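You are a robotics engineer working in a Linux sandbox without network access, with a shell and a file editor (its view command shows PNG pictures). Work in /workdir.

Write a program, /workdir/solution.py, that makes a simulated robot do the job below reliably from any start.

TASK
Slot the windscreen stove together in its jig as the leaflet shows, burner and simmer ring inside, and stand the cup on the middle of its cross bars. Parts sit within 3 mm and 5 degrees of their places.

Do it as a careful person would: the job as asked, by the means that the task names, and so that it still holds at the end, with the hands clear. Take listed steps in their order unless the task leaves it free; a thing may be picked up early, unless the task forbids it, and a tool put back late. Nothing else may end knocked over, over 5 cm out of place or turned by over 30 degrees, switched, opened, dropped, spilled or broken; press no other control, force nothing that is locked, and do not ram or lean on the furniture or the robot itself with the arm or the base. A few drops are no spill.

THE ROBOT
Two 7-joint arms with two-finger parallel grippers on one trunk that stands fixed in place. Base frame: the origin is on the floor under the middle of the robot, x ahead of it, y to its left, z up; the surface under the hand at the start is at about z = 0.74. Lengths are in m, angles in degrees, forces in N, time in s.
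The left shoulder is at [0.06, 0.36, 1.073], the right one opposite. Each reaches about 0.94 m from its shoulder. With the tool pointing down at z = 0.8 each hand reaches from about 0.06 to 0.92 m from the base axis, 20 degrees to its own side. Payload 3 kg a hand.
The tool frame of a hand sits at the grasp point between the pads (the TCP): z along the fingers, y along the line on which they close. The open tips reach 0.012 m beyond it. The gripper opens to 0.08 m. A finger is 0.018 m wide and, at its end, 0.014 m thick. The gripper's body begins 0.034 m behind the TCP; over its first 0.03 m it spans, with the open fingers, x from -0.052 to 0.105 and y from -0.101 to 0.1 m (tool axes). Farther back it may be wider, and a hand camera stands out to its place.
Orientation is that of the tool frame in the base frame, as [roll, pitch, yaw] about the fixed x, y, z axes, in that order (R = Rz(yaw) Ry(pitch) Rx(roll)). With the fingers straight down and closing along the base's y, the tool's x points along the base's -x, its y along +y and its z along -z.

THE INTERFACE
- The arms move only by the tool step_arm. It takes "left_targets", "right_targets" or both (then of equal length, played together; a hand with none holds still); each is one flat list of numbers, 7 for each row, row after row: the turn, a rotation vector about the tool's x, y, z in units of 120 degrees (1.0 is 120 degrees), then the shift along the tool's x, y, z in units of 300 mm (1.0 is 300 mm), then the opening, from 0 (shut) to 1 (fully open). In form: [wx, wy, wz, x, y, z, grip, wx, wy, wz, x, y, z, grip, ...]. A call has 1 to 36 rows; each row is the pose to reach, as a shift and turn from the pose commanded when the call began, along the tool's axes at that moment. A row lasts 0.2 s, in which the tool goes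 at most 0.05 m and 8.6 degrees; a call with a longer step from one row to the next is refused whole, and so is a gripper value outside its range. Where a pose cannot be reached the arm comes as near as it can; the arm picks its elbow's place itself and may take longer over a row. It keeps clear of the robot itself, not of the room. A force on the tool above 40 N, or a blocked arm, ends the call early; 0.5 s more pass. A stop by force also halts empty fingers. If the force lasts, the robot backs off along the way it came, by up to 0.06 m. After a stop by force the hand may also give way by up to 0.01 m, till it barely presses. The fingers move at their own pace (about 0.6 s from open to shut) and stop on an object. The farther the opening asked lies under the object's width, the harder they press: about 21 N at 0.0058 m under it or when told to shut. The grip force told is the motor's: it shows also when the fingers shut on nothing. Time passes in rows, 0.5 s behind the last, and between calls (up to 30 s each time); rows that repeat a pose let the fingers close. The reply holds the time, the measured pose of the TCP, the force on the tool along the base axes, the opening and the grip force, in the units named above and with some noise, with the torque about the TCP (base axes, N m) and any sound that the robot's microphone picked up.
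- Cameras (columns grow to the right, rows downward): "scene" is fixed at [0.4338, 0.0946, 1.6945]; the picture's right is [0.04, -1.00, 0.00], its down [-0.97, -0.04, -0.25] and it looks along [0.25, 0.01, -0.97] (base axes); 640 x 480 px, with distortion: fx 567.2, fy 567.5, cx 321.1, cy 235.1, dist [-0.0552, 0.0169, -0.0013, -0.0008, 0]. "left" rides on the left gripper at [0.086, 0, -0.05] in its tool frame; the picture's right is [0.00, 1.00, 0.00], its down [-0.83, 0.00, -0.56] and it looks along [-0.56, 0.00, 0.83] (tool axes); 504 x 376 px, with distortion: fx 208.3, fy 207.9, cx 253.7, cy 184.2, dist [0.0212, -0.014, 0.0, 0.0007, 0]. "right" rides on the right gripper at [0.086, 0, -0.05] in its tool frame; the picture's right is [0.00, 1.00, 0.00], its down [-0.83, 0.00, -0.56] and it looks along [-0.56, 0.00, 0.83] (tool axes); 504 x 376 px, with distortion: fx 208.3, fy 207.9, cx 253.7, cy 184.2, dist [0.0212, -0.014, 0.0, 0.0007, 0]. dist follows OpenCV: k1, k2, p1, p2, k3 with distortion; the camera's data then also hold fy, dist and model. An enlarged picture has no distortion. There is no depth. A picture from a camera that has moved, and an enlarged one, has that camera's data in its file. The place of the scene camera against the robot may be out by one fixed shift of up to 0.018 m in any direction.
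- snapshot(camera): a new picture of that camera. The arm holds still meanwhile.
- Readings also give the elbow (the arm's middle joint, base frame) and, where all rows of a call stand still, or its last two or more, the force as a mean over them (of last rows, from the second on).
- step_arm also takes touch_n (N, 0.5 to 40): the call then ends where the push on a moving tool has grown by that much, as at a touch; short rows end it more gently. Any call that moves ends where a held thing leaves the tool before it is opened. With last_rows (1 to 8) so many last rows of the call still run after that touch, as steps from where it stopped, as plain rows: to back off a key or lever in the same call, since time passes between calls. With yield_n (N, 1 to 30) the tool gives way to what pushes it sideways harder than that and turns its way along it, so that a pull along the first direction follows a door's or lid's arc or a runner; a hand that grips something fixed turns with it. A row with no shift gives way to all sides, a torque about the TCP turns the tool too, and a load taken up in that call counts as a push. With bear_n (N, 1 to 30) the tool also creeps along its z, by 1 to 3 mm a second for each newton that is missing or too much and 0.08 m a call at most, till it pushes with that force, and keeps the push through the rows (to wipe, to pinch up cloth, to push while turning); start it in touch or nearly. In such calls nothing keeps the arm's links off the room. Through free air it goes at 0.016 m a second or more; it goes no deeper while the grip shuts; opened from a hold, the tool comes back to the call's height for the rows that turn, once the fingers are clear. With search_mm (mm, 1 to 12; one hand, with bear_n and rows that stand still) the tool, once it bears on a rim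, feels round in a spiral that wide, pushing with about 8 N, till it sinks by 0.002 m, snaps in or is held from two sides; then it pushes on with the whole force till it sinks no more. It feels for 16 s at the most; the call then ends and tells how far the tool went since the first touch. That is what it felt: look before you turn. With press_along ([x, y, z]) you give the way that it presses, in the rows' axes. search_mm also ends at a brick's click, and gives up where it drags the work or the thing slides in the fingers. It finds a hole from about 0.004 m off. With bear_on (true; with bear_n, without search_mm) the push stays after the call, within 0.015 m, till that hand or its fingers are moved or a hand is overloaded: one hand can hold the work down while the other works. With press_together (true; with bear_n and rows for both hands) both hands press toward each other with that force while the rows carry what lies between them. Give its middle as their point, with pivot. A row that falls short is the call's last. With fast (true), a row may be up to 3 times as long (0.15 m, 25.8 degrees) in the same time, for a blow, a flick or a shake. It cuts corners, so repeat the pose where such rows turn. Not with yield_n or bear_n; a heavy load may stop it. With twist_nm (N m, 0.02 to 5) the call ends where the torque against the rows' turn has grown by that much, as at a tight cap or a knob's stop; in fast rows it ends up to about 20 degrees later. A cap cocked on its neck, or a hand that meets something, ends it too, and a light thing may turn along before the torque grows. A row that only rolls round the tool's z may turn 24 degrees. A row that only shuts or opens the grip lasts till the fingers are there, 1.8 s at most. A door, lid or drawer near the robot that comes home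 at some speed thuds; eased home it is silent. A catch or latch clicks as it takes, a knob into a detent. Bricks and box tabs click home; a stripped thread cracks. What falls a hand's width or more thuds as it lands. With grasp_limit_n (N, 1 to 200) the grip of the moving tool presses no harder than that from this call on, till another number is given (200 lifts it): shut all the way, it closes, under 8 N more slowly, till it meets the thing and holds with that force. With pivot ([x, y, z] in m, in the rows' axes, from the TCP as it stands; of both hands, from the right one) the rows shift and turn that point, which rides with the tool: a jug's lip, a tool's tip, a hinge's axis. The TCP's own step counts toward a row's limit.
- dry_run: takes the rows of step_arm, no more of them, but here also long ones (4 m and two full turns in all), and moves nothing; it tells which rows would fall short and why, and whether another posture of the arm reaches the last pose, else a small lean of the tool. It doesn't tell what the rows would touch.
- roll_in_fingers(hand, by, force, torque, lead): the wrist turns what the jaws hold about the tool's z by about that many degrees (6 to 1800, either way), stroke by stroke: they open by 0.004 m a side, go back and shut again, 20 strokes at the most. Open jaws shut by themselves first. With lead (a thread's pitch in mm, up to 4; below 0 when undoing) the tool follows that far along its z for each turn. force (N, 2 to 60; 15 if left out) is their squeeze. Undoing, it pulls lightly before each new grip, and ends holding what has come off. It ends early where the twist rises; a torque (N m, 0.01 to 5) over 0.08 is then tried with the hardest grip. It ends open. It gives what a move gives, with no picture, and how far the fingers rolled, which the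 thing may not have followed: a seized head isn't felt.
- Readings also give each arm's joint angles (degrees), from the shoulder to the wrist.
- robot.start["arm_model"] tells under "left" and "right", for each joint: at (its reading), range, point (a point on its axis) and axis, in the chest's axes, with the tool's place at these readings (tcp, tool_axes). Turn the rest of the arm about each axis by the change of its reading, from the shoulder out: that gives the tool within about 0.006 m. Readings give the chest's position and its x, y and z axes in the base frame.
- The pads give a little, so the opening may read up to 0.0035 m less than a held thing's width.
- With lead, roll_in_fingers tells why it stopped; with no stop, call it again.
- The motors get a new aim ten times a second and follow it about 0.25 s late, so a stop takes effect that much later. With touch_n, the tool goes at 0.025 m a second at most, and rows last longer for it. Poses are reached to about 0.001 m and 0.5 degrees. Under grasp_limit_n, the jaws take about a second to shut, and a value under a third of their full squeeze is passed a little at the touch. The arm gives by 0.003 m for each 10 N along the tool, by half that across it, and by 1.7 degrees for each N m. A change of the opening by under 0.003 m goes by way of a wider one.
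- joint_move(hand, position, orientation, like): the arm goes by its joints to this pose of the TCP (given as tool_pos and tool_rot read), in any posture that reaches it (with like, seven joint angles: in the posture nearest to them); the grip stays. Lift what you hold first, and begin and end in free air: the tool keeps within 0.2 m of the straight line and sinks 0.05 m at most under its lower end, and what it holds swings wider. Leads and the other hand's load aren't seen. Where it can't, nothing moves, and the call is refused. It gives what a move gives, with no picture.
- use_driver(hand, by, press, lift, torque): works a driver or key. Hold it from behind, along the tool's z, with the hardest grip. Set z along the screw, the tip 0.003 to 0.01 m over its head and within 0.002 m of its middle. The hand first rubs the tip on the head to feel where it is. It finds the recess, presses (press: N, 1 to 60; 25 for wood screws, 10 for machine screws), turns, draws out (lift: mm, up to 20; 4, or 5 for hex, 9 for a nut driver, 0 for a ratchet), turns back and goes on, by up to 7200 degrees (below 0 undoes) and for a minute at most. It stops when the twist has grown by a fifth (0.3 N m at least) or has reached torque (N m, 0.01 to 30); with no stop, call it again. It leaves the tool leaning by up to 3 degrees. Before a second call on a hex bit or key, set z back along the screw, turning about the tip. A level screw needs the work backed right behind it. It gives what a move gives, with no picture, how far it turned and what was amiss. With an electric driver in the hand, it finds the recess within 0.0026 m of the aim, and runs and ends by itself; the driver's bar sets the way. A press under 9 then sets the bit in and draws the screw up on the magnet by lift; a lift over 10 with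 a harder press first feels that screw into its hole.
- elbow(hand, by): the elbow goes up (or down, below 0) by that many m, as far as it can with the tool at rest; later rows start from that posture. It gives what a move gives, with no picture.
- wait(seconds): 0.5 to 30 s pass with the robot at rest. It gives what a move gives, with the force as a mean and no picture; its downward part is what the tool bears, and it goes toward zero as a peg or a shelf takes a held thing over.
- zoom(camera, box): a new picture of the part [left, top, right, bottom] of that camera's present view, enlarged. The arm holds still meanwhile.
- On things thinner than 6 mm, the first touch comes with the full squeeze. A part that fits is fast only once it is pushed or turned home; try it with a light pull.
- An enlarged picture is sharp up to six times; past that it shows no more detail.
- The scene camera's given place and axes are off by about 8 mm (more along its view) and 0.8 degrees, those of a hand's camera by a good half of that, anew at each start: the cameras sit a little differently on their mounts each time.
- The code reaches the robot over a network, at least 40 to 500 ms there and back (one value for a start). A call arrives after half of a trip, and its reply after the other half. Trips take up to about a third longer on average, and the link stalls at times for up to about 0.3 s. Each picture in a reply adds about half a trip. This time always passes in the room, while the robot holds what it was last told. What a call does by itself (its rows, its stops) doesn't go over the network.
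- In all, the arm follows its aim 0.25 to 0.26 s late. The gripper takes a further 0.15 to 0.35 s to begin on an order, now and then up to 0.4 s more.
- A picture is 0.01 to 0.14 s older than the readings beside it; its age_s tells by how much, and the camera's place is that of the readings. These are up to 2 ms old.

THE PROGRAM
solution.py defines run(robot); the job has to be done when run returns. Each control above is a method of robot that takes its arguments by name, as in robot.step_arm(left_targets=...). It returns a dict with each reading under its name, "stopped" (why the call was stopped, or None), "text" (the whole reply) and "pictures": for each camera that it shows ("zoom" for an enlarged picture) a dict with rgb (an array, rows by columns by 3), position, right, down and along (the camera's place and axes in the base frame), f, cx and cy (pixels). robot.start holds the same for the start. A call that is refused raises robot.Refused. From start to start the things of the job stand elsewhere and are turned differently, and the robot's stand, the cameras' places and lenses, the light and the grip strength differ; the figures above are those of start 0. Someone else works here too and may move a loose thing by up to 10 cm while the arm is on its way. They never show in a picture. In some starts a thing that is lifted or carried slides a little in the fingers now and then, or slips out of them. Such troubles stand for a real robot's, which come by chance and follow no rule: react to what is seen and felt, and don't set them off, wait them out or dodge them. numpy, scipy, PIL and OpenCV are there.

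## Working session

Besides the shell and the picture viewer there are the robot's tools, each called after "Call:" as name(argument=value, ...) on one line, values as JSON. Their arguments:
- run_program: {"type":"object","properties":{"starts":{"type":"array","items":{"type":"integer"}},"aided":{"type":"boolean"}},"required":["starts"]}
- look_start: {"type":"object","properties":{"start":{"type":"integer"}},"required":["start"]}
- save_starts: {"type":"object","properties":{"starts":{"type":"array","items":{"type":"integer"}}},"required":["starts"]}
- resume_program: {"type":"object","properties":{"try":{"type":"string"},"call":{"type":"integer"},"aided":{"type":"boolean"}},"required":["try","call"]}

Start 0 reads:
t: 0.0
left_tool_pos: [0.5271, 0.3402, 1.0604]
left_tool_rot: [-180.0, 0.0, -180.0]
left_ft_force: [0.2, 0.3, 0.2]
left_moment: [0.01, 0.0, 0.02]
left_width: 0.0799
left_gripper_force: 0.0
left_joint angles: [1.1, -12.9, 1.4, 134.7, 0.4, 58.2, 2.2]
left_elbow: [0.0691, 0.3579, 1.3993]
right_tool_pos: [0.6235, -0.1429, 1.0667]
right_tool_rot: [180.0, 0.0, 180.0]
right_ft_force: [0.8, -1.4, -0.2]
right_moment: [-0.01, 0.01, -0.01]
right_width: 0.08
right_gripper_force: 0.0
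right_joint angles: [16.3, 9.8, 5.0, 106.6, -1.0, 63.6, 21.7]
right_elbow: [0.1884, -0.3157, 1.3701]
chest position: [0.0002, 0.0, 1.073]
chest axes: [[1.0, 0.0004, 0.0], [-0.0004, 1.0, 0.0], [0.0, 0.0, 1.0]]
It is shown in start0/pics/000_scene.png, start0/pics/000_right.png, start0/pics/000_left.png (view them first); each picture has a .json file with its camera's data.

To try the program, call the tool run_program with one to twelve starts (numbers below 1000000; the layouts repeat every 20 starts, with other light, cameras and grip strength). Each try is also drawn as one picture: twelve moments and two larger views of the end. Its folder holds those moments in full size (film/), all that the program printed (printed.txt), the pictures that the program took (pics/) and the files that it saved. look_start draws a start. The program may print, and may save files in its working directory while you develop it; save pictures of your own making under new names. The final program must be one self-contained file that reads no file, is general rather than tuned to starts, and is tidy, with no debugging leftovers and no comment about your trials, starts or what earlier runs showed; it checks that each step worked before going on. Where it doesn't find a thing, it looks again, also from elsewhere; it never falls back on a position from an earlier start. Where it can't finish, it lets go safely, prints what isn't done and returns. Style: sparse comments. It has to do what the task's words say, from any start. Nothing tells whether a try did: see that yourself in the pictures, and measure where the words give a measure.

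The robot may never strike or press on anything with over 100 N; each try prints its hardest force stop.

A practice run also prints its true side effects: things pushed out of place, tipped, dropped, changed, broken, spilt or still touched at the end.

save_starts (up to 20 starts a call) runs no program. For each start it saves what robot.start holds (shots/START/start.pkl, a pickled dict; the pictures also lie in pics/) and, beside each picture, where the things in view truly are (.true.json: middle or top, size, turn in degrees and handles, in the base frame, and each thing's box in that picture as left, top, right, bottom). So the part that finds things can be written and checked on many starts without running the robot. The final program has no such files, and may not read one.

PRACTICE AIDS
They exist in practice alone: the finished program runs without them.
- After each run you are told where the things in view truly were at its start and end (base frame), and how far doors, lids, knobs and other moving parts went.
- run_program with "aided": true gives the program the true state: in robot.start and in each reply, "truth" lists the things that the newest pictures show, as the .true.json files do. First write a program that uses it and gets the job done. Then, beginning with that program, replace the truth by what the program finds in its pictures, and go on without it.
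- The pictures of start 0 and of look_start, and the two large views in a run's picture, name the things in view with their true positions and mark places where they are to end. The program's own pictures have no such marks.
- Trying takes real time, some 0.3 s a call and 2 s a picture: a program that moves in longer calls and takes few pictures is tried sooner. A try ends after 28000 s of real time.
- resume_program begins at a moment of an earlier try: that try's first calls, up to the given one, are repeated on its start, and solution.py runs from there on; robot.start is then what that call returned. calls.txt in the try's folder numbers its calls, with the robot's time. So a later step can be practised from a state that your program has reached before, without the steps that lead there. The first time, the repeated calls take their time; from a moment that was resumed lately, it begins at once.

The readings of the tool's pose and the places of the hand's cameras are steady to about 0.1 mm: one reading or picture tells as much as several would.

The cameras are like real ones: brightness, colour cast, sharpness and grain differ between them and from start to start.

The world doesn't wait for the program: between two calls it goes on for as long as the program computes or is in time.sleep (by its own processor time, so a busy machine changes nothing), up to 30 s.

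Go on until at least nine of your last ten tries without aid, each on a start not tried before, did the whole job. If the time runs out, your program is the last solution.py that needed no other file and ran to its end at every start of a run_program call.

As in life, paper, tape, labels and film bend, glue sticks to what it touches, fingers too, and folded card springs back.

```bash
cd /workdir && ls -laR . | head -50 && nproc && free -g && python3 -c "import numpy, scipy, cv2, PIL; print(numpy.__version__, scipy.__version__, cv2.__version__, PIL.__version__)"; python3 --version
```

```text
.:
total 16
drwxr-xr-x  4 agent agent 4096 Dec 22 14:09 .
drwxr-xr-x 22 root  root  4096 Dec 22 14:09 ..
drwxr-xr-x  2 agent agent 4096 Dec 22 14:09 pics
drwxr-xr-x  3 agent agent 4096 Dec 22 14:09 start0

./pics:
total 8
drwxr-xr-x 2 agent agent 4096 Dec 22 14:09 .
drwxr-xr-x 4 agent agent 4096 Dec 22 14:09 ..

./start0:
total 12
drwxr-xr-x 3 agent agent 4096 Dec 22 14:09 .
drwxr-xr-x 4 agent agent 4096 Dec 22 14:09 ..
drwxr-xr-x 2 agent agent 4096 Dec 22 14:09 pics

./start0/pics:
total 896
drwxr-xr-x 2 agent agent   4096 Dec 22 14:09 .
drwxr-xr-x 3 agent agent   4096 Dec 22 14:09 ..
-rw-r--r-- 1 agent agent    265 Jan  1  1970 000_left.json
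-rw-r--r-- 1 agent agent 254562 Jan  1  1970 000_left.png
-rw-r--r-- 1 agent agent    271 Jan  1  1970 000_right.json
-rw-r--r-- 1 agent agent 240755 Jan  1  1970 000_right.png
-rw-r--r-- 1 agent agent    275 Jan  1  1970 000_scene.json
-rw-r--r-- 1 agent agent 393557 Jan  1  1970 000_scene.png
2
               total        used        free      shared  buff/cache   available
Mem:               3           0           3           0           0           3
Swap:              0           0           0
2.3.5 1.16.1 4.12.0 12.3.0
Python 3.13.15
```

View /workdir/start0/pics/000_scene.png

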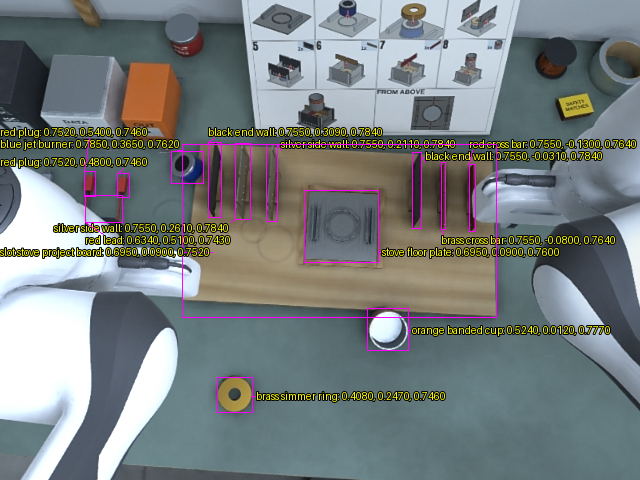

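View /workdir/start0/pics/000_right.png

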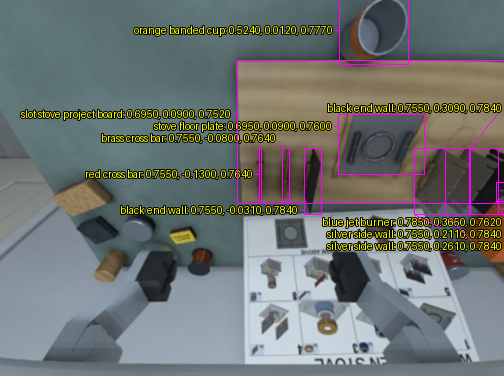

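View /workdir/start0/pics/000_left.png

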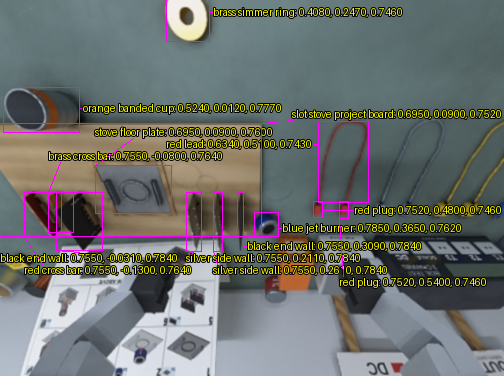

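Call:
save_starts(starts=[0,1,2,3,4,5,6,7,8,9,10,11,12,13,14,15,16,17,18,19])

```text
shots/0: start.pkl, pics/000_scene.true.json, pics/000_right.true.json, pics/000_left.true.json
shots/1: start.pkl, pics/000_scene.true.json, pics/000_right.true.json, pics/000_left.true.json
shots/2: start.pkl, pics/000_scene.true.json, pics/000_right.true.json, pics/000_left.true.json
shots/3: start.pkl, pics/000_scene.true.json, pics/000_right.true.json, pics/000_left.true.json
shots/4: start.pkl, pics/000_scene.true.json, pics/000_right.true.json, pics/000_left.true.json
shots/5: start.pkl, pics/000_scene.true.json, pics/000_right.true.json, pics/000_left.true.json
shots/6: start.pkl, pics/000_scene.true.json, pics/000_right.true.json, pics/000_left.true.json
shots/7: start.pkl, pics/000_scene.true.json, pics/000_right.true.json, pics/000_left.true.json
shots/8: start.pkl, pics/000_scene.true.json, pics/000_right.true.json, pics/000_left.true.json
shots/9: start.pkl, pics/000_scene.true.json, pics/000_right.true.json, pics/000_left.true.json
shots/10: start.pkl, pics/000_scene.true.json, pics/000_right.true.json, pics/000_left.true.json
shots/11: start.pkl, pics/000_scene.true.json, pics/000_right.true.json, pics/000_left.true.json
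shots/12: start.pkl, pics/000_scene.true.json, pics/000_right.true.json, pics/000_left.true.json
shots/13: start.pkl, pics/000_scene.true.json, pics/000_right.true.json, pics/000_left.true.json
shots/14: start.pkl, pics/000_scene.true.json, pics/000_right.true.json, pics/000_left.true.json
shots/15: start.pkl, pics/000_scene.true.json, pics/000_right.true.json, pics/000_left.true.json
shots/16: start.pkl, pics/000_scene.true.json, pics/000_right.true.json, pics/000_left.true.json
shots/17: start.pkl, pics/000_scene.true.json, pics/000_right.true.json, pics/000_left.true.json
shots/18: start.pkl, pics/000_scene.true.json, pics/000_right.true.json, pics/000_left.true.json
shots/19: start.pkl, pics/000_scene.true.json, pics/000_right.true.json, pics/000_left.true.json
```

```bash
cd /workdir && cat start0/pics/*.json; echo; ls -R shots | head -40
```

```text
{"position": [0.4415, 0.3396, 1.1107], "right": [0.0, 1.0, 0.0008], "down": [0.8272, -0.0005, 0.5618], "along": [0.5618, 0.0006, -0.8272], "f": 208.3, "cx": 253.7, "cy": 184.2, "fy": 207.9, "dist": [0.0212, -0.014, 0.0, 0.0007, 0], "model": "radial", "age_s": 0.03}{"position": [0.5366, -0.1422, 1.1177], "right": [-0.0002, 1.0, 0.0005], "down": [0.8272, -0.0001, 0.5619], "along": [0.5619, 0.0006, -0.8272], "f": 208.3, "cx": 253.7, "cy": 184.2, "fy": 207.9, "dist": [0.0212, -0.014, 0.0, 0.0007, 0], "model": "radial", "age_s": 0.048}{"position": [0.4338, 0.0946, 1.6945], "right": [0.0446, -0.999, 0.0], "down": [-0.966, -0.0431, -0.2547], "along": [0.2545, 0.0114, -0.967], "f": 567.2, "cx": 321.1, "cy": 235.1, "fy": 567.5, "dist": [-0.0552, 0.0169, -0.0013, -0.0008, 0], "model": "radial", "age_s": 0.049}
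shots:
0
1
10
11
12
13
14
15
16
17
18
19
2
3
4
5
6
7
8
9

shots/0:
pics
start.pkl

shots/0/pics:
000_left.json
000_left.png
000_left.true.json
000_right.json
000_right.png
000_right.true.json
000_scene.json
000_scene.png
000_scene.true.json

shots/1:
pics
start.pkl
```

```bash
cd /workdir && cat shots/0/pics/000_scene.true.json; echo; python3 -c "
import pickle
d=pickle.load(open('shots/0/start.pkl','rb'))
for k,v in d.items():
    if k=='pictures':
        for c,p in v.items(): print(c,{a:(b if a!='rgb' else b.shape) for a,b in p.items()})
    else: print(k,':',v)
"
```

```text
{"time_s": 0.0, "things": [{"name": "blue jet burner", "centre": [0.785, 0.365, 0.762], "size": [0.049, 0.049, 0.03], "yaw": 92.0, "tilt": 21, "foot_top_z": [0.739, 0.785], "box": [171, 151, 203, 183]}, {"name": "brass simmer ring", "centre": [0.408, 0.247, 0.746], "size": [0.054, 0.054, 0.012], "yaw": 87.0, "tilt": 0, "foot_top_z": [0.74, 0.752], "box": [217, 377, 252, 412]}, {"name": "silver side wall", "centre": [0.755, 0.211, 0.784], "size": [0.114, 0.002, 0.064], "yaw": 0.0, "tilt": 2, "foot_top_z": [0.752, 0.816], "box": [266, 144, 277, 221]}, {"name": "silver side wall", "centre": [0.755, 0.261, 0.784], "size": [0.114, 0.002, 0.064], "yaw": 0.0, "tilt": 2, "foot_top_z": [0.752, 0.816], "box": [235, 143, 250, 219]}, {"name": "black end wall", "centre": [0.755, 0.309, 0.784], "size": [0.114, 0.002, 0.064], "yaw": 0.0, "tilt": 2, "foot_top_z": [0.752, 0.816], "box": [208, 142, 221, 217]}, {"name": "black end wall", "centre": [0.755, -0.031, 0.784], "size": [0.114, 0.002, 0.064], "yaw": 0.0, "tilt": 2, "foot_top_z": [0.752, 0.816], "box": [412, 152, 421, 228]}, {"name": "brass cross bar", "centre": [0.755, -0.08, 0.764], "size": [0.114, 0.002, 0.024], "yaw": 0.0, "tilt": 0, "foot_top_z": [0.752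, 0.776], "box": [441, 162, 445, 229]}, {"name": "red cross bar", "centre": [0.755, -0.13, 0.764], "size": [0.114, 0.002, 0.024], "yaw": 0.0, "tilt": 0, "foot_top_z": [0.752, 0.776], "box": [469, 164, 475, 231]}, {"name": "orange banded cup", "centre": [0.524, 0.012, 0.777], "size": [0.06, 0.06, 0.062], "yaw": -103.0, "tilt": 13, "foot_top_z": [0.738, 0.815], "box": [367, 308, 408, 350]}, {"name": "red lead", "centre": [0.634, 0.51, 0.743], "corners": [[0.56, 0.534, 0.742], [0.558, 0.491, 0.742], [0.731, 0.48, 0.746], [0.731, 0.54, 0.746]], "top_z": 0.747, "box": [85, 195, 122, 222]}, {"name": "stove floor plate", "centre": [0.695, 0.09, 0.76], "size": [0.12, 0.12, 0.017], "yaw": -90.0, "tilt": 0, "foot_top_z": [0.752, 0.769], "box": [304, 190, 378, 262]}, {"name": "slot stove project board", "centre": [0.695, 0.09, 0.752], "size": [0.52, 0.28, 0.024], "yaw": -90.0, "tilt": 0, "foot_top_z": [0.74, 0.764], "box": [182, 144, 496, 317]}, {"name": "red plug", "centre": [0.752, 0.48, 0.746], "size": [0.013, 0.013, 0.046], "yaw": -90.0, "tilt": 90, "foot_top_z": [0.74, 0.753], "box": [117, 173, 129, 197]}, {"name": "red plug", "centre": [0.752, 0.54, 0.746], "size": [0.013, 0.013, 0.046], "yaw": -90.0, "tilt": 90, "foot_top_z": [0.74, 0.753], "box": [84, 171, 95, 196]}]}
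stopped : None
text : t: 0.0
left_tool_pos: [0.5271, 0.3402, 1.0604]
left_tool_rot: [-180.0, 0.0, -180.0]
left_ft_force: [0.2, 0.3, 0.2]
left_moment: [0.01, 0.0, 0.02]
left_width: 0.0799
left_gripper_force: 0.0
left_joint angles: [1.1, -12.9, 1.4, 134.7, 0.4, 58.2, 2.2]
left_elbow: [0.0691, 0.3579, 1.3993]
right_tool_pos: [0.6235, -0.1429, 1.0667]
right_tool_rot: [180.0, 0.0, 180.0]
right_ft_force: [0.8, -1.4, -0.2]
right_moment: [-0.01, 0.01, -0.01]
right_width: 0.08
right_gripper_force: 0.0
right_joint angles: [16.3, 9.8, 5.0, 106.6, -1.0, 63.6, 21.7]
right_elbow: [0.1884, -0.3157, 1.3701]
chest position: [0.0002, 0.0, 1.073]
chest axes: [[1.0, 0.0004, 0.0], [-0.0004, 1.0, 0.0], [0.0, 0.0, 1.0]]
t : 0.0
left_tool_pos : [0.5271, 0.3402, 1.0604]
left_tool_rot : [-180.0, 0.0, -180.0]
left_ft_force : [0.2, 0.3, 0.2]
left_moment : [0.01, 0.0, 0.02]
left_width : 0.0799
left_gripper_force : 0.0
left_joint angles : [1.1, -12.9, 1.4, 134.7, 0.4, 58.2, 2.2]
left_elbow : [0.0691, 0.3579, 1.3993]
right_tool_pos : [0.6235, -0.1429, 1.0667]
right_tool_rot : [180.0, 0.0, 180.0]
right_ft_force : [0.8, -1.4, -0.2]
right_moment : [-0.01, 0.01, -0.01]
right_width : 0.08
right_gripper_force : 0.0
right_joint angles : [16.3, 9.8, 5.0, 106.6, -1.0, 63.6, 21.7]
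right_elbow : [0.1884, -0.3157, 1.3701]
chest position : [0.0002, 0.0, 1.073]
chest axes : [[1.0, 0.0004, 0.0], [-0.0004, 1.0, 0.0], [0.0, 0.0, 1.0]]
scene {'position': array([0.4338, 0.0946, 1.6945]), 'right': array([ 0.0446, -0.999 ,  0.    ]), 'down': array([-0.966 , -0.0431, -0.2547]), 'along': array([ 0.2545,  0.0114, -0.967 ]), 'f': 567.2, 'cx': 321.1, 'cy': 235.1, 'fy': 567.5, 'dist': array([-0.0552,  0.0169, -0.0013, -0.0008,  0.    ]), 'model': 'radial', 'age_s': 0.049, 'rgb': (480, 640, 3)}
right {'position': array([ 0.5366, -0.1422,  1.1177]), 'right': array([-2.e-04,  1.e+00,  5.e-04]), 'down': array([ 8.272e-01, -1.000e-04,  5.619e-01]), 'along': array([ 5.619e-01,  6.000e-04, -8.272e-01]), 'f': 208.3, 'cx': 253.7, 'cy': 184.2, 'fy': 207.9, 'dist': array([ 0.0212, -0.014 ,  0.    ,  0.0007,  0.    ]), 'model': 'radial', 'age_s': 0.048, 'rgb': (376, 504, 3)}
left {'position': array([0.4415, 0.3396, 1.1107]), 'right': array([0.e+00, 1.e+00, 8.e-04]), 'down': array([ 8.272e-01, -5.000e-04,  5.618e-01]), 'along': array([ 5.618e-01,  6.000e-04, -8.272e-01]), 'f': 208.3, 'cx': 253.7, 'cy': 184.2, 'fy': 207.9, 'dist': array([ 0.0212, -0.014 ,  0.    ,  0.0007,  0.    ]), 'model': 'radial', 'age_s': 0.03, 'rgb': (376, 504, 3)}
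arm_model : {'left': {'at': [1.06, -12.93, 1.35, 134.71, 0.35, 58.23, 2.22], 'range': [[-164.0, 164.0], [-99.0, 99.0], [-164.0, 164.0], [6.0, 174.0], [-164.0, 164.0], [-33.0, 179.0], [-209.0, 119.0]], 'point': [[0.06, 0.36, 0.0], [0.06, 0.36, 0.0], [-0.0107, 0.3613, 0.308], [0.0696, 0.3579, 0.3264], [0.4392, 0.3432, 0.1944], [0.4392, 0.3432, 0.1944], [0.5271, 0.3399, 0.0874]], 'axis': [[0.0, 0.0, -1.0], [0.0185, 0.9998, 0.0], [0.2238, -0.0041, -0.9746], [0.0415, 0.9991, 0.0053], [-0.8495, 0.0325, 0.5266], [0.0383, 0.9993, 0.0001], [0.0, -0.0001, 1.0]], 'slides': [False, False, False, False, False, False, False], 'tcp': [0.5271, 0.3399, -0.0126], 'tool_axes': [[-1.0, -0.0004, 0.0], [-0.0004, 1.0, 0.0001], [0.0, 0.0001, -1.0]]}, 'right': {'at': [16.34, 9.81, 5.02, 106.61, -0.95, 63.62, 21.68], 'range': [[-164.0, 164.0], [-99.0, 99.0], [-164.0, 164.0], [6.0, 174.0], [-164.0, 164.0], [-33.0, 179.0], [-209.0, 119.0]], 'point': [[0.06, -0.36, 0.0], [0.06, -0.36, 0.0], [0.1116, -0.3449, 0.3114], [0.1873, -0.3151, 0.2974], [0.5415, -0.1756, 0.2007], [0.5415, -0.1756, 0.2007], [0.6233, -0.1431, 0.0937]], 'axis': [[0.0, 0.0, 1.0], [-0.2814, 0.9596, 0.0], [0.1634, 0.0479, 0.9854], [-0.363, 0.9317, 0.0149], [0.8324, 0.3314, -0.4443], [-0.3699, 0.9291, 0.0], [0.0001, 0.0, -1.0]], 'slides': [False, False, False, False, False, False, False], 'tcp': [0.6233, -0.1431, -0.0063], 'tool_axes': [[-1.0, -0.0004, -0.0001], [-0.0004, 1.0, 0.0], [0.0001, 0.0, -1.0]]}}
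```

```bash
cd /workdir && mkdir -p tmp && python3 -c "
import cv2, numpy as np
for k in range(2):
  for j in range(2):
    pass
ims=[cv2.imread(f'shots/{i}/pics/000_scene.png') for i in range(20)]
for k in range(4):
    s=ims[k*6:k*6+6]
    while len(s)<6: s.append(np.zeros_like(ims[0]))
    cv2.imwrite(f'tmp/m{k}.png',np.vstack([np.hstack(s[:3]),np.hstack(s[3:])]))
"
```

```text
(no output)
```

View /workdir/tmp/m0.png

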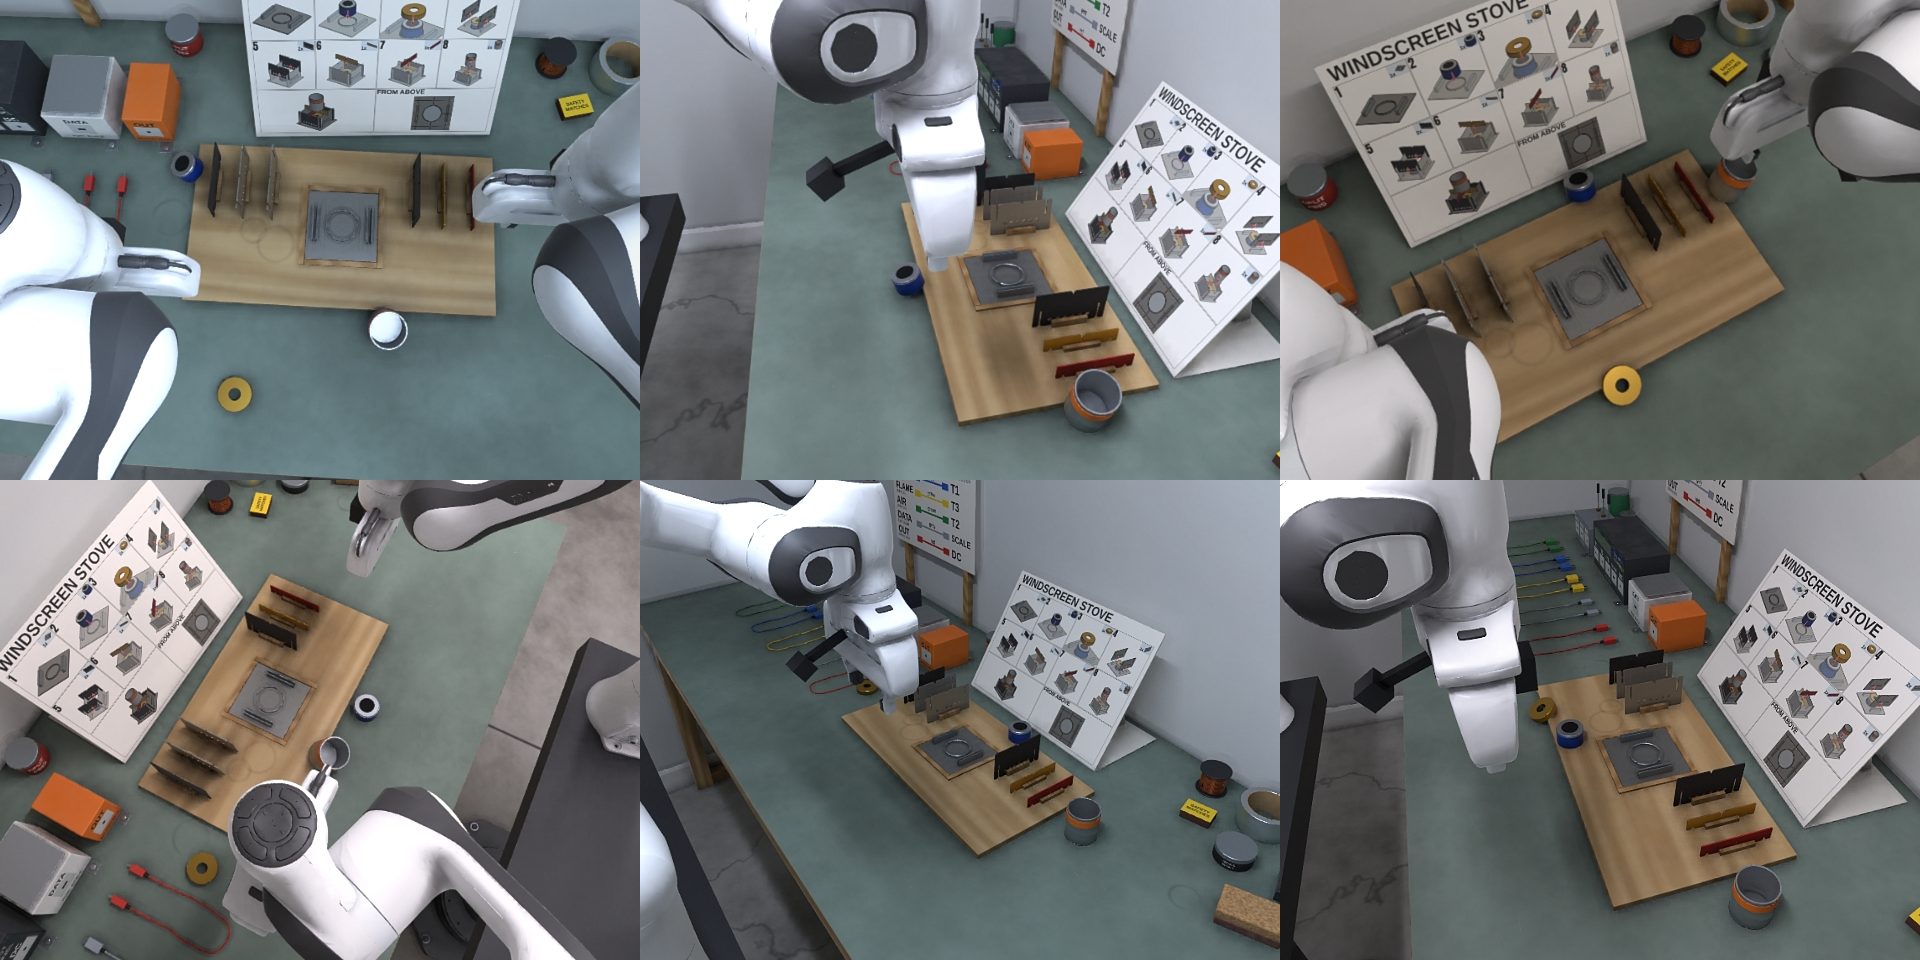

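```bash
cd /workdir && python3 -c "
import json
for i in range(20):
    T={}
    for c in ['scene','left','right']:
        for t in json.load(open(f'shots/{i}/pics/000_{c}.true.json'))['things']:
            T[(t['name'],tuple(t['centre']))]=t
    print('==',i, ' | '.join(f\"{t['name']} {t['centre']} {t.get('yaw')}\" for k,t in sorted(T.items()) if i<3 or 'board' in k[0] or 'cup' in k[0] or 'burner' in k[0] or 'ring' in k[0]))
"
```

```text
== 0 black end wall [0.755, -0.031, 0.784] 0.0 | black end wall [0.755, 0.309, 0.784] 0.0 | blue jet burner [0.785, 0.365, 0.762] 92.0 | brass cross bar [0.755, -0.08, 0.764] 0.0 | brass simmer ring [0.408, 0.247, 0.746] 87.0 | orange banded cup [0.524, 0.012, 0.777] -103.0 | red cross bar [0.755, -0.13, 0.764] 0.0 | red lead [0.634, 0.51, 0.743] None | red plug [0.752, 0.48, 0.746] -90.0 | red plug [0.752, 0.54, 0.746] -90.0 | silver side wall [0.755, 0.211, 0.784] 0.0 | silver side wall [0.755, 0.261, 0.784] 0.0 | slot stove project board [0.695, 0.09, 0.752] -90.0 | stove floor plate [0.695, 0.09, 0.76] -90.0
== 1 black end wall [0.805, -0.031, 0.784] 0.0 | black end wall [0.805, 0.309, 0.784] 0.0 | blue jet burner [0.582, 0.108, 0.761] 180.0 | brass cross bar [0.805, -0.08, 0.764] 0.0 | brass simmer ring [0.768, 0.362, 0.754] -55.0 | orange banded cup [0.77, -0.194, 0.777] -31.0 | red cross bar [0.805, -0.13, 0.764] 0.0 | red lead [0.684, 0.51, 0.743] None | red plug [0.802, 0.48, 0.746] -90.0 | red plug [0.802, 0.54, 0.746] -90.0 | silver side wall [0.805, 0.211, 0.784] 0.0 | silver side wall [0.805, 0.261, 0.784] 0.0 | slot stove project board [0.745, 0.09, 0.752] -90.0 | stove floor plate [0.745, 0.09, 0.76] -90.0
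== 2 black end wall [0.755, -0.081, 0.784] 0.0 | black end wall [0.755, 0.259, 0.784] 0.0 | blue jet burner [0.851, -0.027, 0.762] -84.0 | brass cross bar [0.755, -0.13, 0.764] 0.0 | brass simmer ring [0.546, 0.065, 0.755] -1.0 | grey lead [0.634, 0.6, 0.742] None | grey plug [0.751, 0.57, 0.745] -90.0 | orange banded cup [0.744, -0.242, 0.778] 24.0 | red cross bar [0.755, -0.18, 0.764] 0.0 | red lead [0.634, 0.46, 0.743] None | red plug [0.752, 0.43, 0.746] -90.0 | red plug [0.752, 0.49, 0.746] -90.0 | silver side wall [0.755, 0.161, 0.784] 0.0 | silver side wall [0.755, 0.211, 0.784] 0.0 | slot stove project board [0.695, 0.04, 0.752] -90.0 | stove floor plate [0.695, 0.04, 0.76] -90.0
== 3 blue jet burner [0.519, -0.129, 0.755] 169.0 | brass simmer ring [0.65, 0.274, 0.746] -19.0 | orange banded cup [0.54, -0.006, 0.779] -39.0 | slot stove project board [0.695, -0.06, 0.752] -90.0
== 4 blue jet burner [0.829, -0.151, 0.767] 100.0 | brass simmer ring [0.668, 0.235, 0.746] 106.0 | orange banded cup [0.739, -0.429, 0.771] 128.0 | slot stove project board [0.695, -0.11, 0.752] -90.0
== 5 blue jet burner [0.632, 0.12, 0.767] 86.0 | brass simmer ring [0.601, 0.215, 0.757] 116.0 | orange banded cup [0.782, -0.273, 0.771] -83.0
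== 6 blue jet burner [0.472, -0.147, 0.755] -173.0 | brass simmer ring [0.765, -0.045, 0.758] 129.0 | orange banded cup [0.491, -0.037, 0.78] -134.0 | slot stove project board [0.645, -0.06, 0.752] -90.0
== 7 blue jet burner [0.728, 0.352, 0.755] 66.0 | brass simmer ring [0.451, -0.012, 0.746] -54.0 | orange banded cup [0.472, 0.143, 0.776] 58.0 | slot stove project board [0.645, 0.04, 0.752] -90.0
== 8 blue jet burner [0.768, -0.041, 0.767] 122.0 | brass simmer ring [0.52, -0.119, 0.758] 103.0 | orange banded cup [0.598, 0.127, 0.783] 95.0 | slot stove project board [0.645, -0.06, 0.752] -90.0
== 9 blue jet burner [0.775, 0.012, 0.767] -89.0 | brass simmer ring [0.576, 0.413, 0.748] 129.0 | orange banded cup [0.475, -0.008, 0.771] 49.0 | slot stove project board [0.645, 0.04, 0.752] -90.0
== 10 blue jet burner [0.525, 0.116, 0.767] 150.0 | brass simmer ring [0.55, 0.293, 0.758] -76.0 | orange banded cup [0.526, -0.116, 0.783] -115.0 | slot stove project board [0.645, 0.04, 0.752] -90.0
== 11 blue jet burner [0.79, 0.264, 0.763] 82.0 | brass simmer ring [0.648, 0.269, 0.753] -19.0 | orange banded cup [0.633, 0.104, 0.783] 20.0 | slot stove project board [0.695, -0.01, 0.752] -90.0
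== 12 blue jet burner [0.526, 0.277, 0.767] -6.0 | brass simmer ring [0.53, 0.016, 0.758] 92.0 | orange banded cup [0.65, -0.196, 0.777] -27.0 | slot stove project board [0.645, 0.09, 0.752] -90.0
== 13 blue jet burner [0.478, 0.018, 0.755] 46.0 | brass simmer ring [0.699, 0.298, 0.746] 113.0 | orange banded cup [0.541, -0.186, 0.783] 89.0 | slot stove project board [0.645, -0.01, 0.752] -90.0
== 14 blue jet burner [0.567, 0.062, 0.755] 54.0 | brass simmer ring [0.667, 0.052, 0.758] -95.0 | orange banded cup [0.686, -0.22, 0.783] 126.0 | slot stove project board [0.745, -0.06, 0.752] -90.0
== 15 blue jet burner [0.696, 0.241, 0.755] -19.0 | brass simmer ring [0.613, 0.076, 0.758] 151.0 | orange banded cup [0.699, -0.198, 0.783] -172.0 | slot stove project board [0.745, -0.06, 0.752] -90.0
== 16 blue jet burner [0.611, -0.045, 0.767] -167.0 | brass simmer ring [0.623, 0.275, 0.752] 23.0 | orange banded cup [0.852, 0.02, 0.783] -93.0 | slot stove project board [0.745, -0.01, 0.752] -90.0
== 17 blue jet burner [0.589, 0.095, 0.762] 146.0 | brass simmer ring [0.598, 0.008, 0.756] 56.0 | orange banded cup [0.859, -0.245, 0.777] 167.0 | slot stove project board [0.745, 0.04, 0.752] -90.0
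== 18 blue jet burner [0.637, -0.061, 0.767] 156.0 | brass simmer ring [0.873, -0.026, 0.758] 101.0 | orange banded cup [0.677, -0.232, 0.783] 34.0 | slot stove project board [0.745, -0.01, 0.752] -90.0
== 19 blue jet burner [0.798, 0.022, 0.767] -103.0 | brass simmer ring [0.412, 0.195, 0.746] -21.0 | orange banded cup [0.568, -0.034, 0.783] 140.0 | slot stove project board [0.695, 0.09, 0.752] -90.0
```

View /workdir/tmp/m1.png

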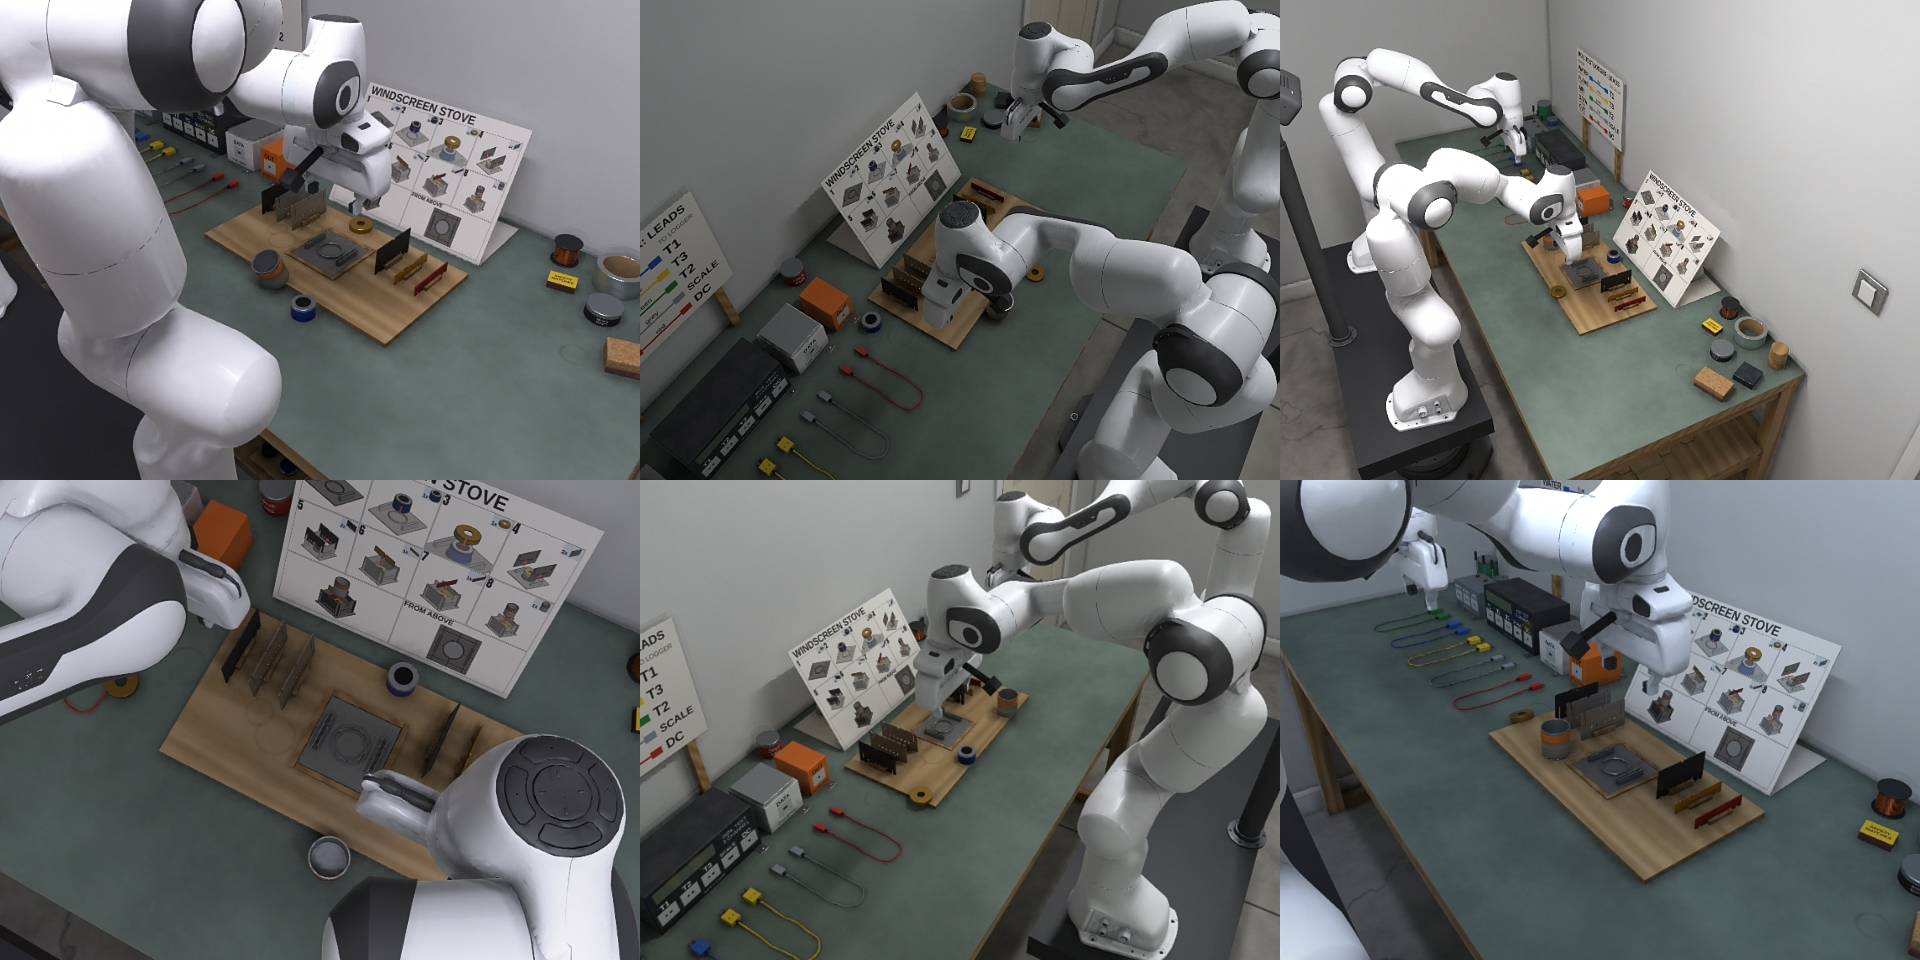

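View /workdir/tmp/m2.png

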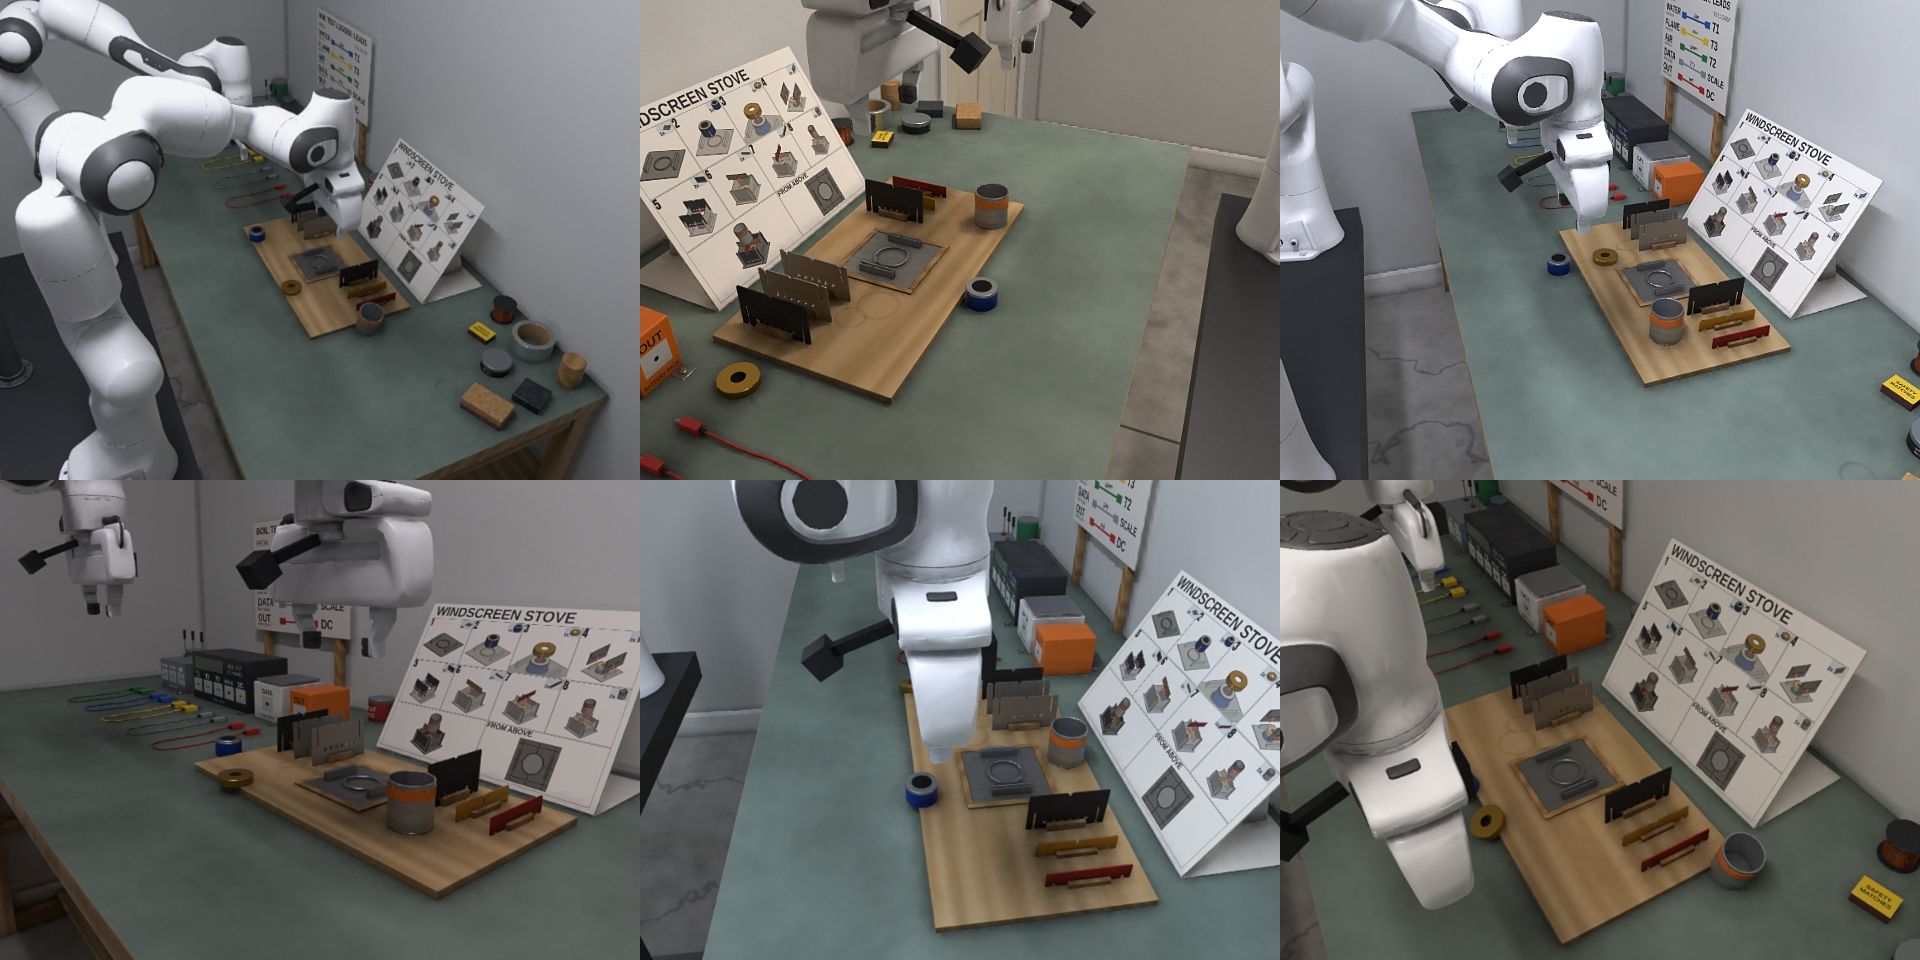

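```bash
cd /workdir && python3 -c "
import json,pickle
for i in range(20):
    T={}
    for c in ['scene','left','right']:
        for t in json.load(open(f'shots/{i}/pics/000_{c}.true.json'))['things']:
            T[(t['name'],tuple(t['centre']))]=t
    d=pickle.load(open(f'shots/{i}/start.pkl','rb'))
    B=[t for t in T.values() if 'floor' in t['name']]
    b=B[0]['centre'] if B else None
    print('==',i,b, d['left_tool_pos'],d['right_tool_pos'],d['chest position'],d['pictures']['scene']['position'])
    print('     ',' | '.join(f\"{t['name'].split()[-1]} {t['centre'][0]-b[0]:.3f} {t['centre'][1]-b[1]:.3f} {t['centre'][2]} t{t.get('tilt')}\" for k,t in sorted(T.items()) if 'cup' in k[0] or 'burner' in k[0] or 'ring' in k[0]))
"
```

```text
== 0 [0.695, 0.09, 0.76] [0.5271, 0.3402, 1.0604] [0.6235, -0.1429, 1.0667] [0.0002, 0.0, 1.073] [0.4338 0.0946 1.6945]
      burner 0.090 0.275 0.762 t21 | ring -0.287 0.157 0.746 t0 | cup -0.171 -0.078 0.777 t13
== 1 [0.745, 0.09, 0.76] [0.6384, 0.2825, 1.0315] [0.5756, -0.1414, 1.0334] [-0.0001, 0.0001, 1.073] [ 0.4986 -0.5919  1.3687]
      burner -0.163 0.018 0.761 t16 | ring 0.023 0.272 0.754 t19 | cup 0.025 -0.284 0.777 t16
== 2 [0.695, 0.04, 0.76] [0.6158, 0.3187, 0.9887] [0.6629, -0.2021, 1.0256] [0.0, -0.0001, 1.073] [0.407  0.1903 1.6321]
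      burner 0.156 -0.067 0.762 t20 | ring -0.149 0.025 0.755 t20 | cup 0.049 -0.282 0.778 t16
== 3 [0.695, -0.06, 0.76] [0.4976, 0.1946, 1.005] [0.5989, -0.3086, 0.9982] [-0.0002, -0.0, 1.073] [0.4421 0.2278 1.7034]
      burner -0.176 -0.069 0.755 t0 | ring -0.045 0.334 0.746 t0 | cup -0.155 0.054 0.779 t23
== 4 [0.695, -0.11, 0.76] [0.6336, 0.1767, 1.0786] [0.4303, -0.2845, 1.0823] [-0.0001, -0.0001, 1.073] [ 0.1119 -0.9547  1.5359]
      burner 0.134 -0.041 0.767 t0 | ring -0.027 0.345 0.746 t0 | cup 0.044 -0.319 0.771 t0
== 5 [0.745, 0.04, 0.76] [0.5272, 0.2879, 1.085] [0.4889, -0.1679, 1.0547] [0.0002, -0.0, 1.0728] [ 0.4756 -0.6052  1.4149]
      burner -0.113 0.080 0.767 t0 | ring -0.144 0.175 0.757 t25 | cup 0.037 -0.313 0.771 t0
== 6 [0.645, -0.06, 0.76] [0.5086, 0.1577, 1.0767] [0.4861, -0.2065, 1.0214] [-0.0001, 0.0, 1.0731] [-0.1581 -0.7804  1.5325]
      burner -0.173 -0.087 0.755 t0 | ring 0.120 0.015 0.758 t0 | cup -0.154 0.023 0.78 t24
== 7 [0.645, 0.04, 0.76] [0.4758, 0.3234, 1.0403] [0.5993, -0.1726, 1.0792] [-0.0, 0.0001, 1.0731] [0.1054 0.8865 2.1427]
      burner 0.083 0.312 0.755 t0 | ring -0.194 -0.052 0.746 t0 | cup -0.173 0.103 0.776 t13
== 8 [0.645, -0.06, 0.76] [0.5324, 0.2856, 1.0786] [0.5053, -0.2032, 0.9987] [-0.0, 0.0, 1.073] [-0.04   -1.5302  2.1448]
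      burner 0.123 0.019 0.767 t0 | ring -0.125 -0.059 0.758 t0 | cup -0.047 0.187 0.783 t0
== 9 [0.645, 0.04, 0.76] [0.6291, 0.2748, 1.0478] [0.5149, -0.1152, 1.0623] [0.0001, 0.0, 1.0729] [ 0.4028 -0.0214  1.6882]
      burner 0.130 -0.028 0.767 t0 | ring -0.069 0.373 0.748 t5 | cup -0.170 -0.048 0.771 t0
== 10 [0.645, 0.04, 0.76] [0.4632, 0.2884, 1.0839] [0.5784, -0.1816, 1.0602] [-0.0001, 0.0, 1.073] [-0.0626  1.1456  1.8506]
      burner -0.120 0.076 0.767 t0 | ring -0.095 0.253 0.758 t0 | cup -0.119 -0.156 0.783 t0
== 11 [0.695, -0.01, 0.76] [0.4675, 0.2928, 1.0628] [0.5931, -0.1694, 1.0558] [0.0002, 0.0002, 1.0729] [ 0.0892 -0.7708  1.4567]
      burner 0.095 0.274 0.763 t22 | ring -0.047 0.279 0.753 t16 | cup -0.062 0.114 0.783 t0
== 12 [0.645, 0.09, 0.76] [0.4847, 0.2641, 1.0648] [0.5453, -0.1833, 1.0848] [-0.0, 0.0, 1.073] [ 0.0852 -1.1506  1.8042]
      burner -0.119 0.187 0.767 t0 | ring -0.115 -0.074 0.758 t0 | cup 0.005 -0.286 0.777 t15
== 13 [0.645, -0.01, 0.76] [0.5344, 0.1654, 1.0913] [0.5128, -0.2024, 1.0527] [0.0, -0.0001, 1.0731] [0.2264 0.7018 1.3337]
      burner -0.167 0.028 0.755 t0 | ring 0.054 0.308 0.746 t0 | cup -0.104 -0.176 0.783 t0
== 14 [0.745, -0.06, 0.76] [0.5038, 0.2056, 1.0099] [0.5235, -0.2055, 1.0255] [-0.0001, -0.0001, 1.0731] [ 0.2979 -0.9901  1.4815]
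      burner -0.178 0.122 0.755 t0 | ring -0.078 0.112 0.758 t0 | cup -0.059 -0.160 0.783 t0
== 15 [0.745, -0.06, 0.76] [0.4913, 0.2444, 1.0089] [0.5719, -0.2103, 0.989] [0.0001, 0.0, 1.0729] [ 0.2074 -0.6337  1.058 ]
      burner -0.049 0.301 0.755 t0 | ring -0.132 0.136 0.758 t0 | cup -0.046 -0.138 0.783 t0
== 16 [0.745, -0.01, 0.76] [0.5089, 0.2135, 1.0238] [0.6079, -0.2419, 1.032] [-0.0, 0.0, 1.073] [ 0.5653 -0.6565  1.3313]
      burner -0.134 -0.035 0.767 t0 | ring -0.122 0.285 0.752 t14 | cup 0.107 0.030 0.783 t0
== 17 [0.745, 0.04, 0.76] [0.6232, 0.2379, 1.0623] [0.4832, -0.2269, 1.0435] [-0.0001, -0.0001, 1.073] [ 0.4618 -0.5935  1.4777]
      burner -0.156 0.055 0.762 t20 | ring -0.147 -0.032 0.756 t22 | cup 0.114 -0.285 0.777 t15
== 18 [0.745, -0.01, 0.76] [0.3771, 0.635, 1.0317] [0.6305, -0.2365, 1.0332] [-0.0001, -0.0002, 1.0728] [0.3056 0.6717 1.6835]
      burner -0.108 -0.051 0.767 t0 | ring 0.128 -0.016 0.758 t0 | cup -0.068 -0.222 0.783 t0
== 19 [0.695, 0.09, 0.76] [0.4957, 0.3132, 1.049] [0.5754, -0.1263, 1.0242] [0.0001, -0.0, 1.0731] [ 0.3927 -0.7547  1.6609]
      burner 0.103 -0.068 0.767 t0 | ring -0.283 0.105 0.746 t0 | cup -0.127 -0.124 0.783 t0
```

```bash
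cd /workdir && cat > lib0.py <<'EOF'
import numpy as np, cv2, pickle
from scipy.spatial.transform import Rotation as Rot
DOWN = np.array([[-1.,0,0],[0,1,0],[0,0,-1]])
def Rz(a): return Rot.from_euler('z',a,degrees=True).as_matrix()
def Ry(a): return Rot.from_euler('y',a,degrees=True).as_matrix()
def Rx(a): return Rot.from_euler('x',a,degrees=True).as_matrix()
class B:
    def __init__(s,robot):
        s.r=robot; s.last=robot.start; s.n=0
        s.grip={h:min(1,s.last[h+'_width']/0.08) for h in('left','right')}
    def pose(s,h):
        return np.array(s.last[h+'_tool_pos']),Rot.from_euler('xyz',s.last[h+'_tool_rot'],degrees=True).as_matrix()
    def move(s,h,p,R=None,g=None,step=0.04,hold=0,**kw):
        p0,R0=s.pose(h)
        if R is None:R=R0
        if g is None:g=s.grip[h]
        s.grip[h]=g
        d=R0.T@(np.array(p)-p0); w=Rot.from_matrix(R0.T@R).as_rotvec(degrees=True)
        n=max(1,int(np.ceil(max(np.linalg.norm(d)/step,np.linalg.norm(w)/8))))
        rows=[]
        for i in list(range(1,n+1))+[n]*hold:
            rows+= list(w*i/n/120)+list(d*i/n/0.3)+[g]
        s.last=s.r.step_arm(**{h+'_targets':[float(x) for x in rows]},**kw)
        return s.last
    def keep(s,name,pic):
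        pic=dict(pic); pic['reading']={k:v for k,v in s.last.items() if k not in('pictures',)}
        pickle.dump(pic,open(name+'.pkl','wb')); cv2.imwrite(name+'.png',pic['rgb'][...,::-1])
    def snap(s,h,name):
        r=s.r.snapshot(camera=h); s.keep(name,r['pictures'][h]); return r['pictures'][h]
    def zoom(s,h,box,name):
        r=s.r.zoom(camera=h,box=box); s.keep(name,r['pictures']['zoom']); return r['pictures']['zoom']
EOF
cat lib0.py > solution.py; cat >> solution.py <<'EOF'
def run(robot):
    b=B(robot)
    r=robot.zoom(camera='scene',box=[240,0,380,105]); print(r['text']); print(r.keys()); print({k:(v if k!='rgb' else v.shape) for k,v in r['pictures']['zoom'].items()})
    b.zoom('scene',[290,175,400,275],'s_floor')
    r=b.move('left',[0.45,0.45,1.05],DOWN); print(r['text']); print(r['pictures'].keys())
    r=b.move('right',[0.70,0.09,0.98],DOWN@Ry(-15)); print(r['text'])
    p=b.snap('right','r0')
    r=b.move('right',[0.74,0.09,0.90],DOWN@Ry(-45)); print(r['text'])
    p=b.snap('right','r1')
    z=b.zoom('right',[120,20,380,215],'r1z')
    print({k:(v if k!='rgb' else v.shape) for k,v in z.items()})
EOF
```

```text
(no output)
```

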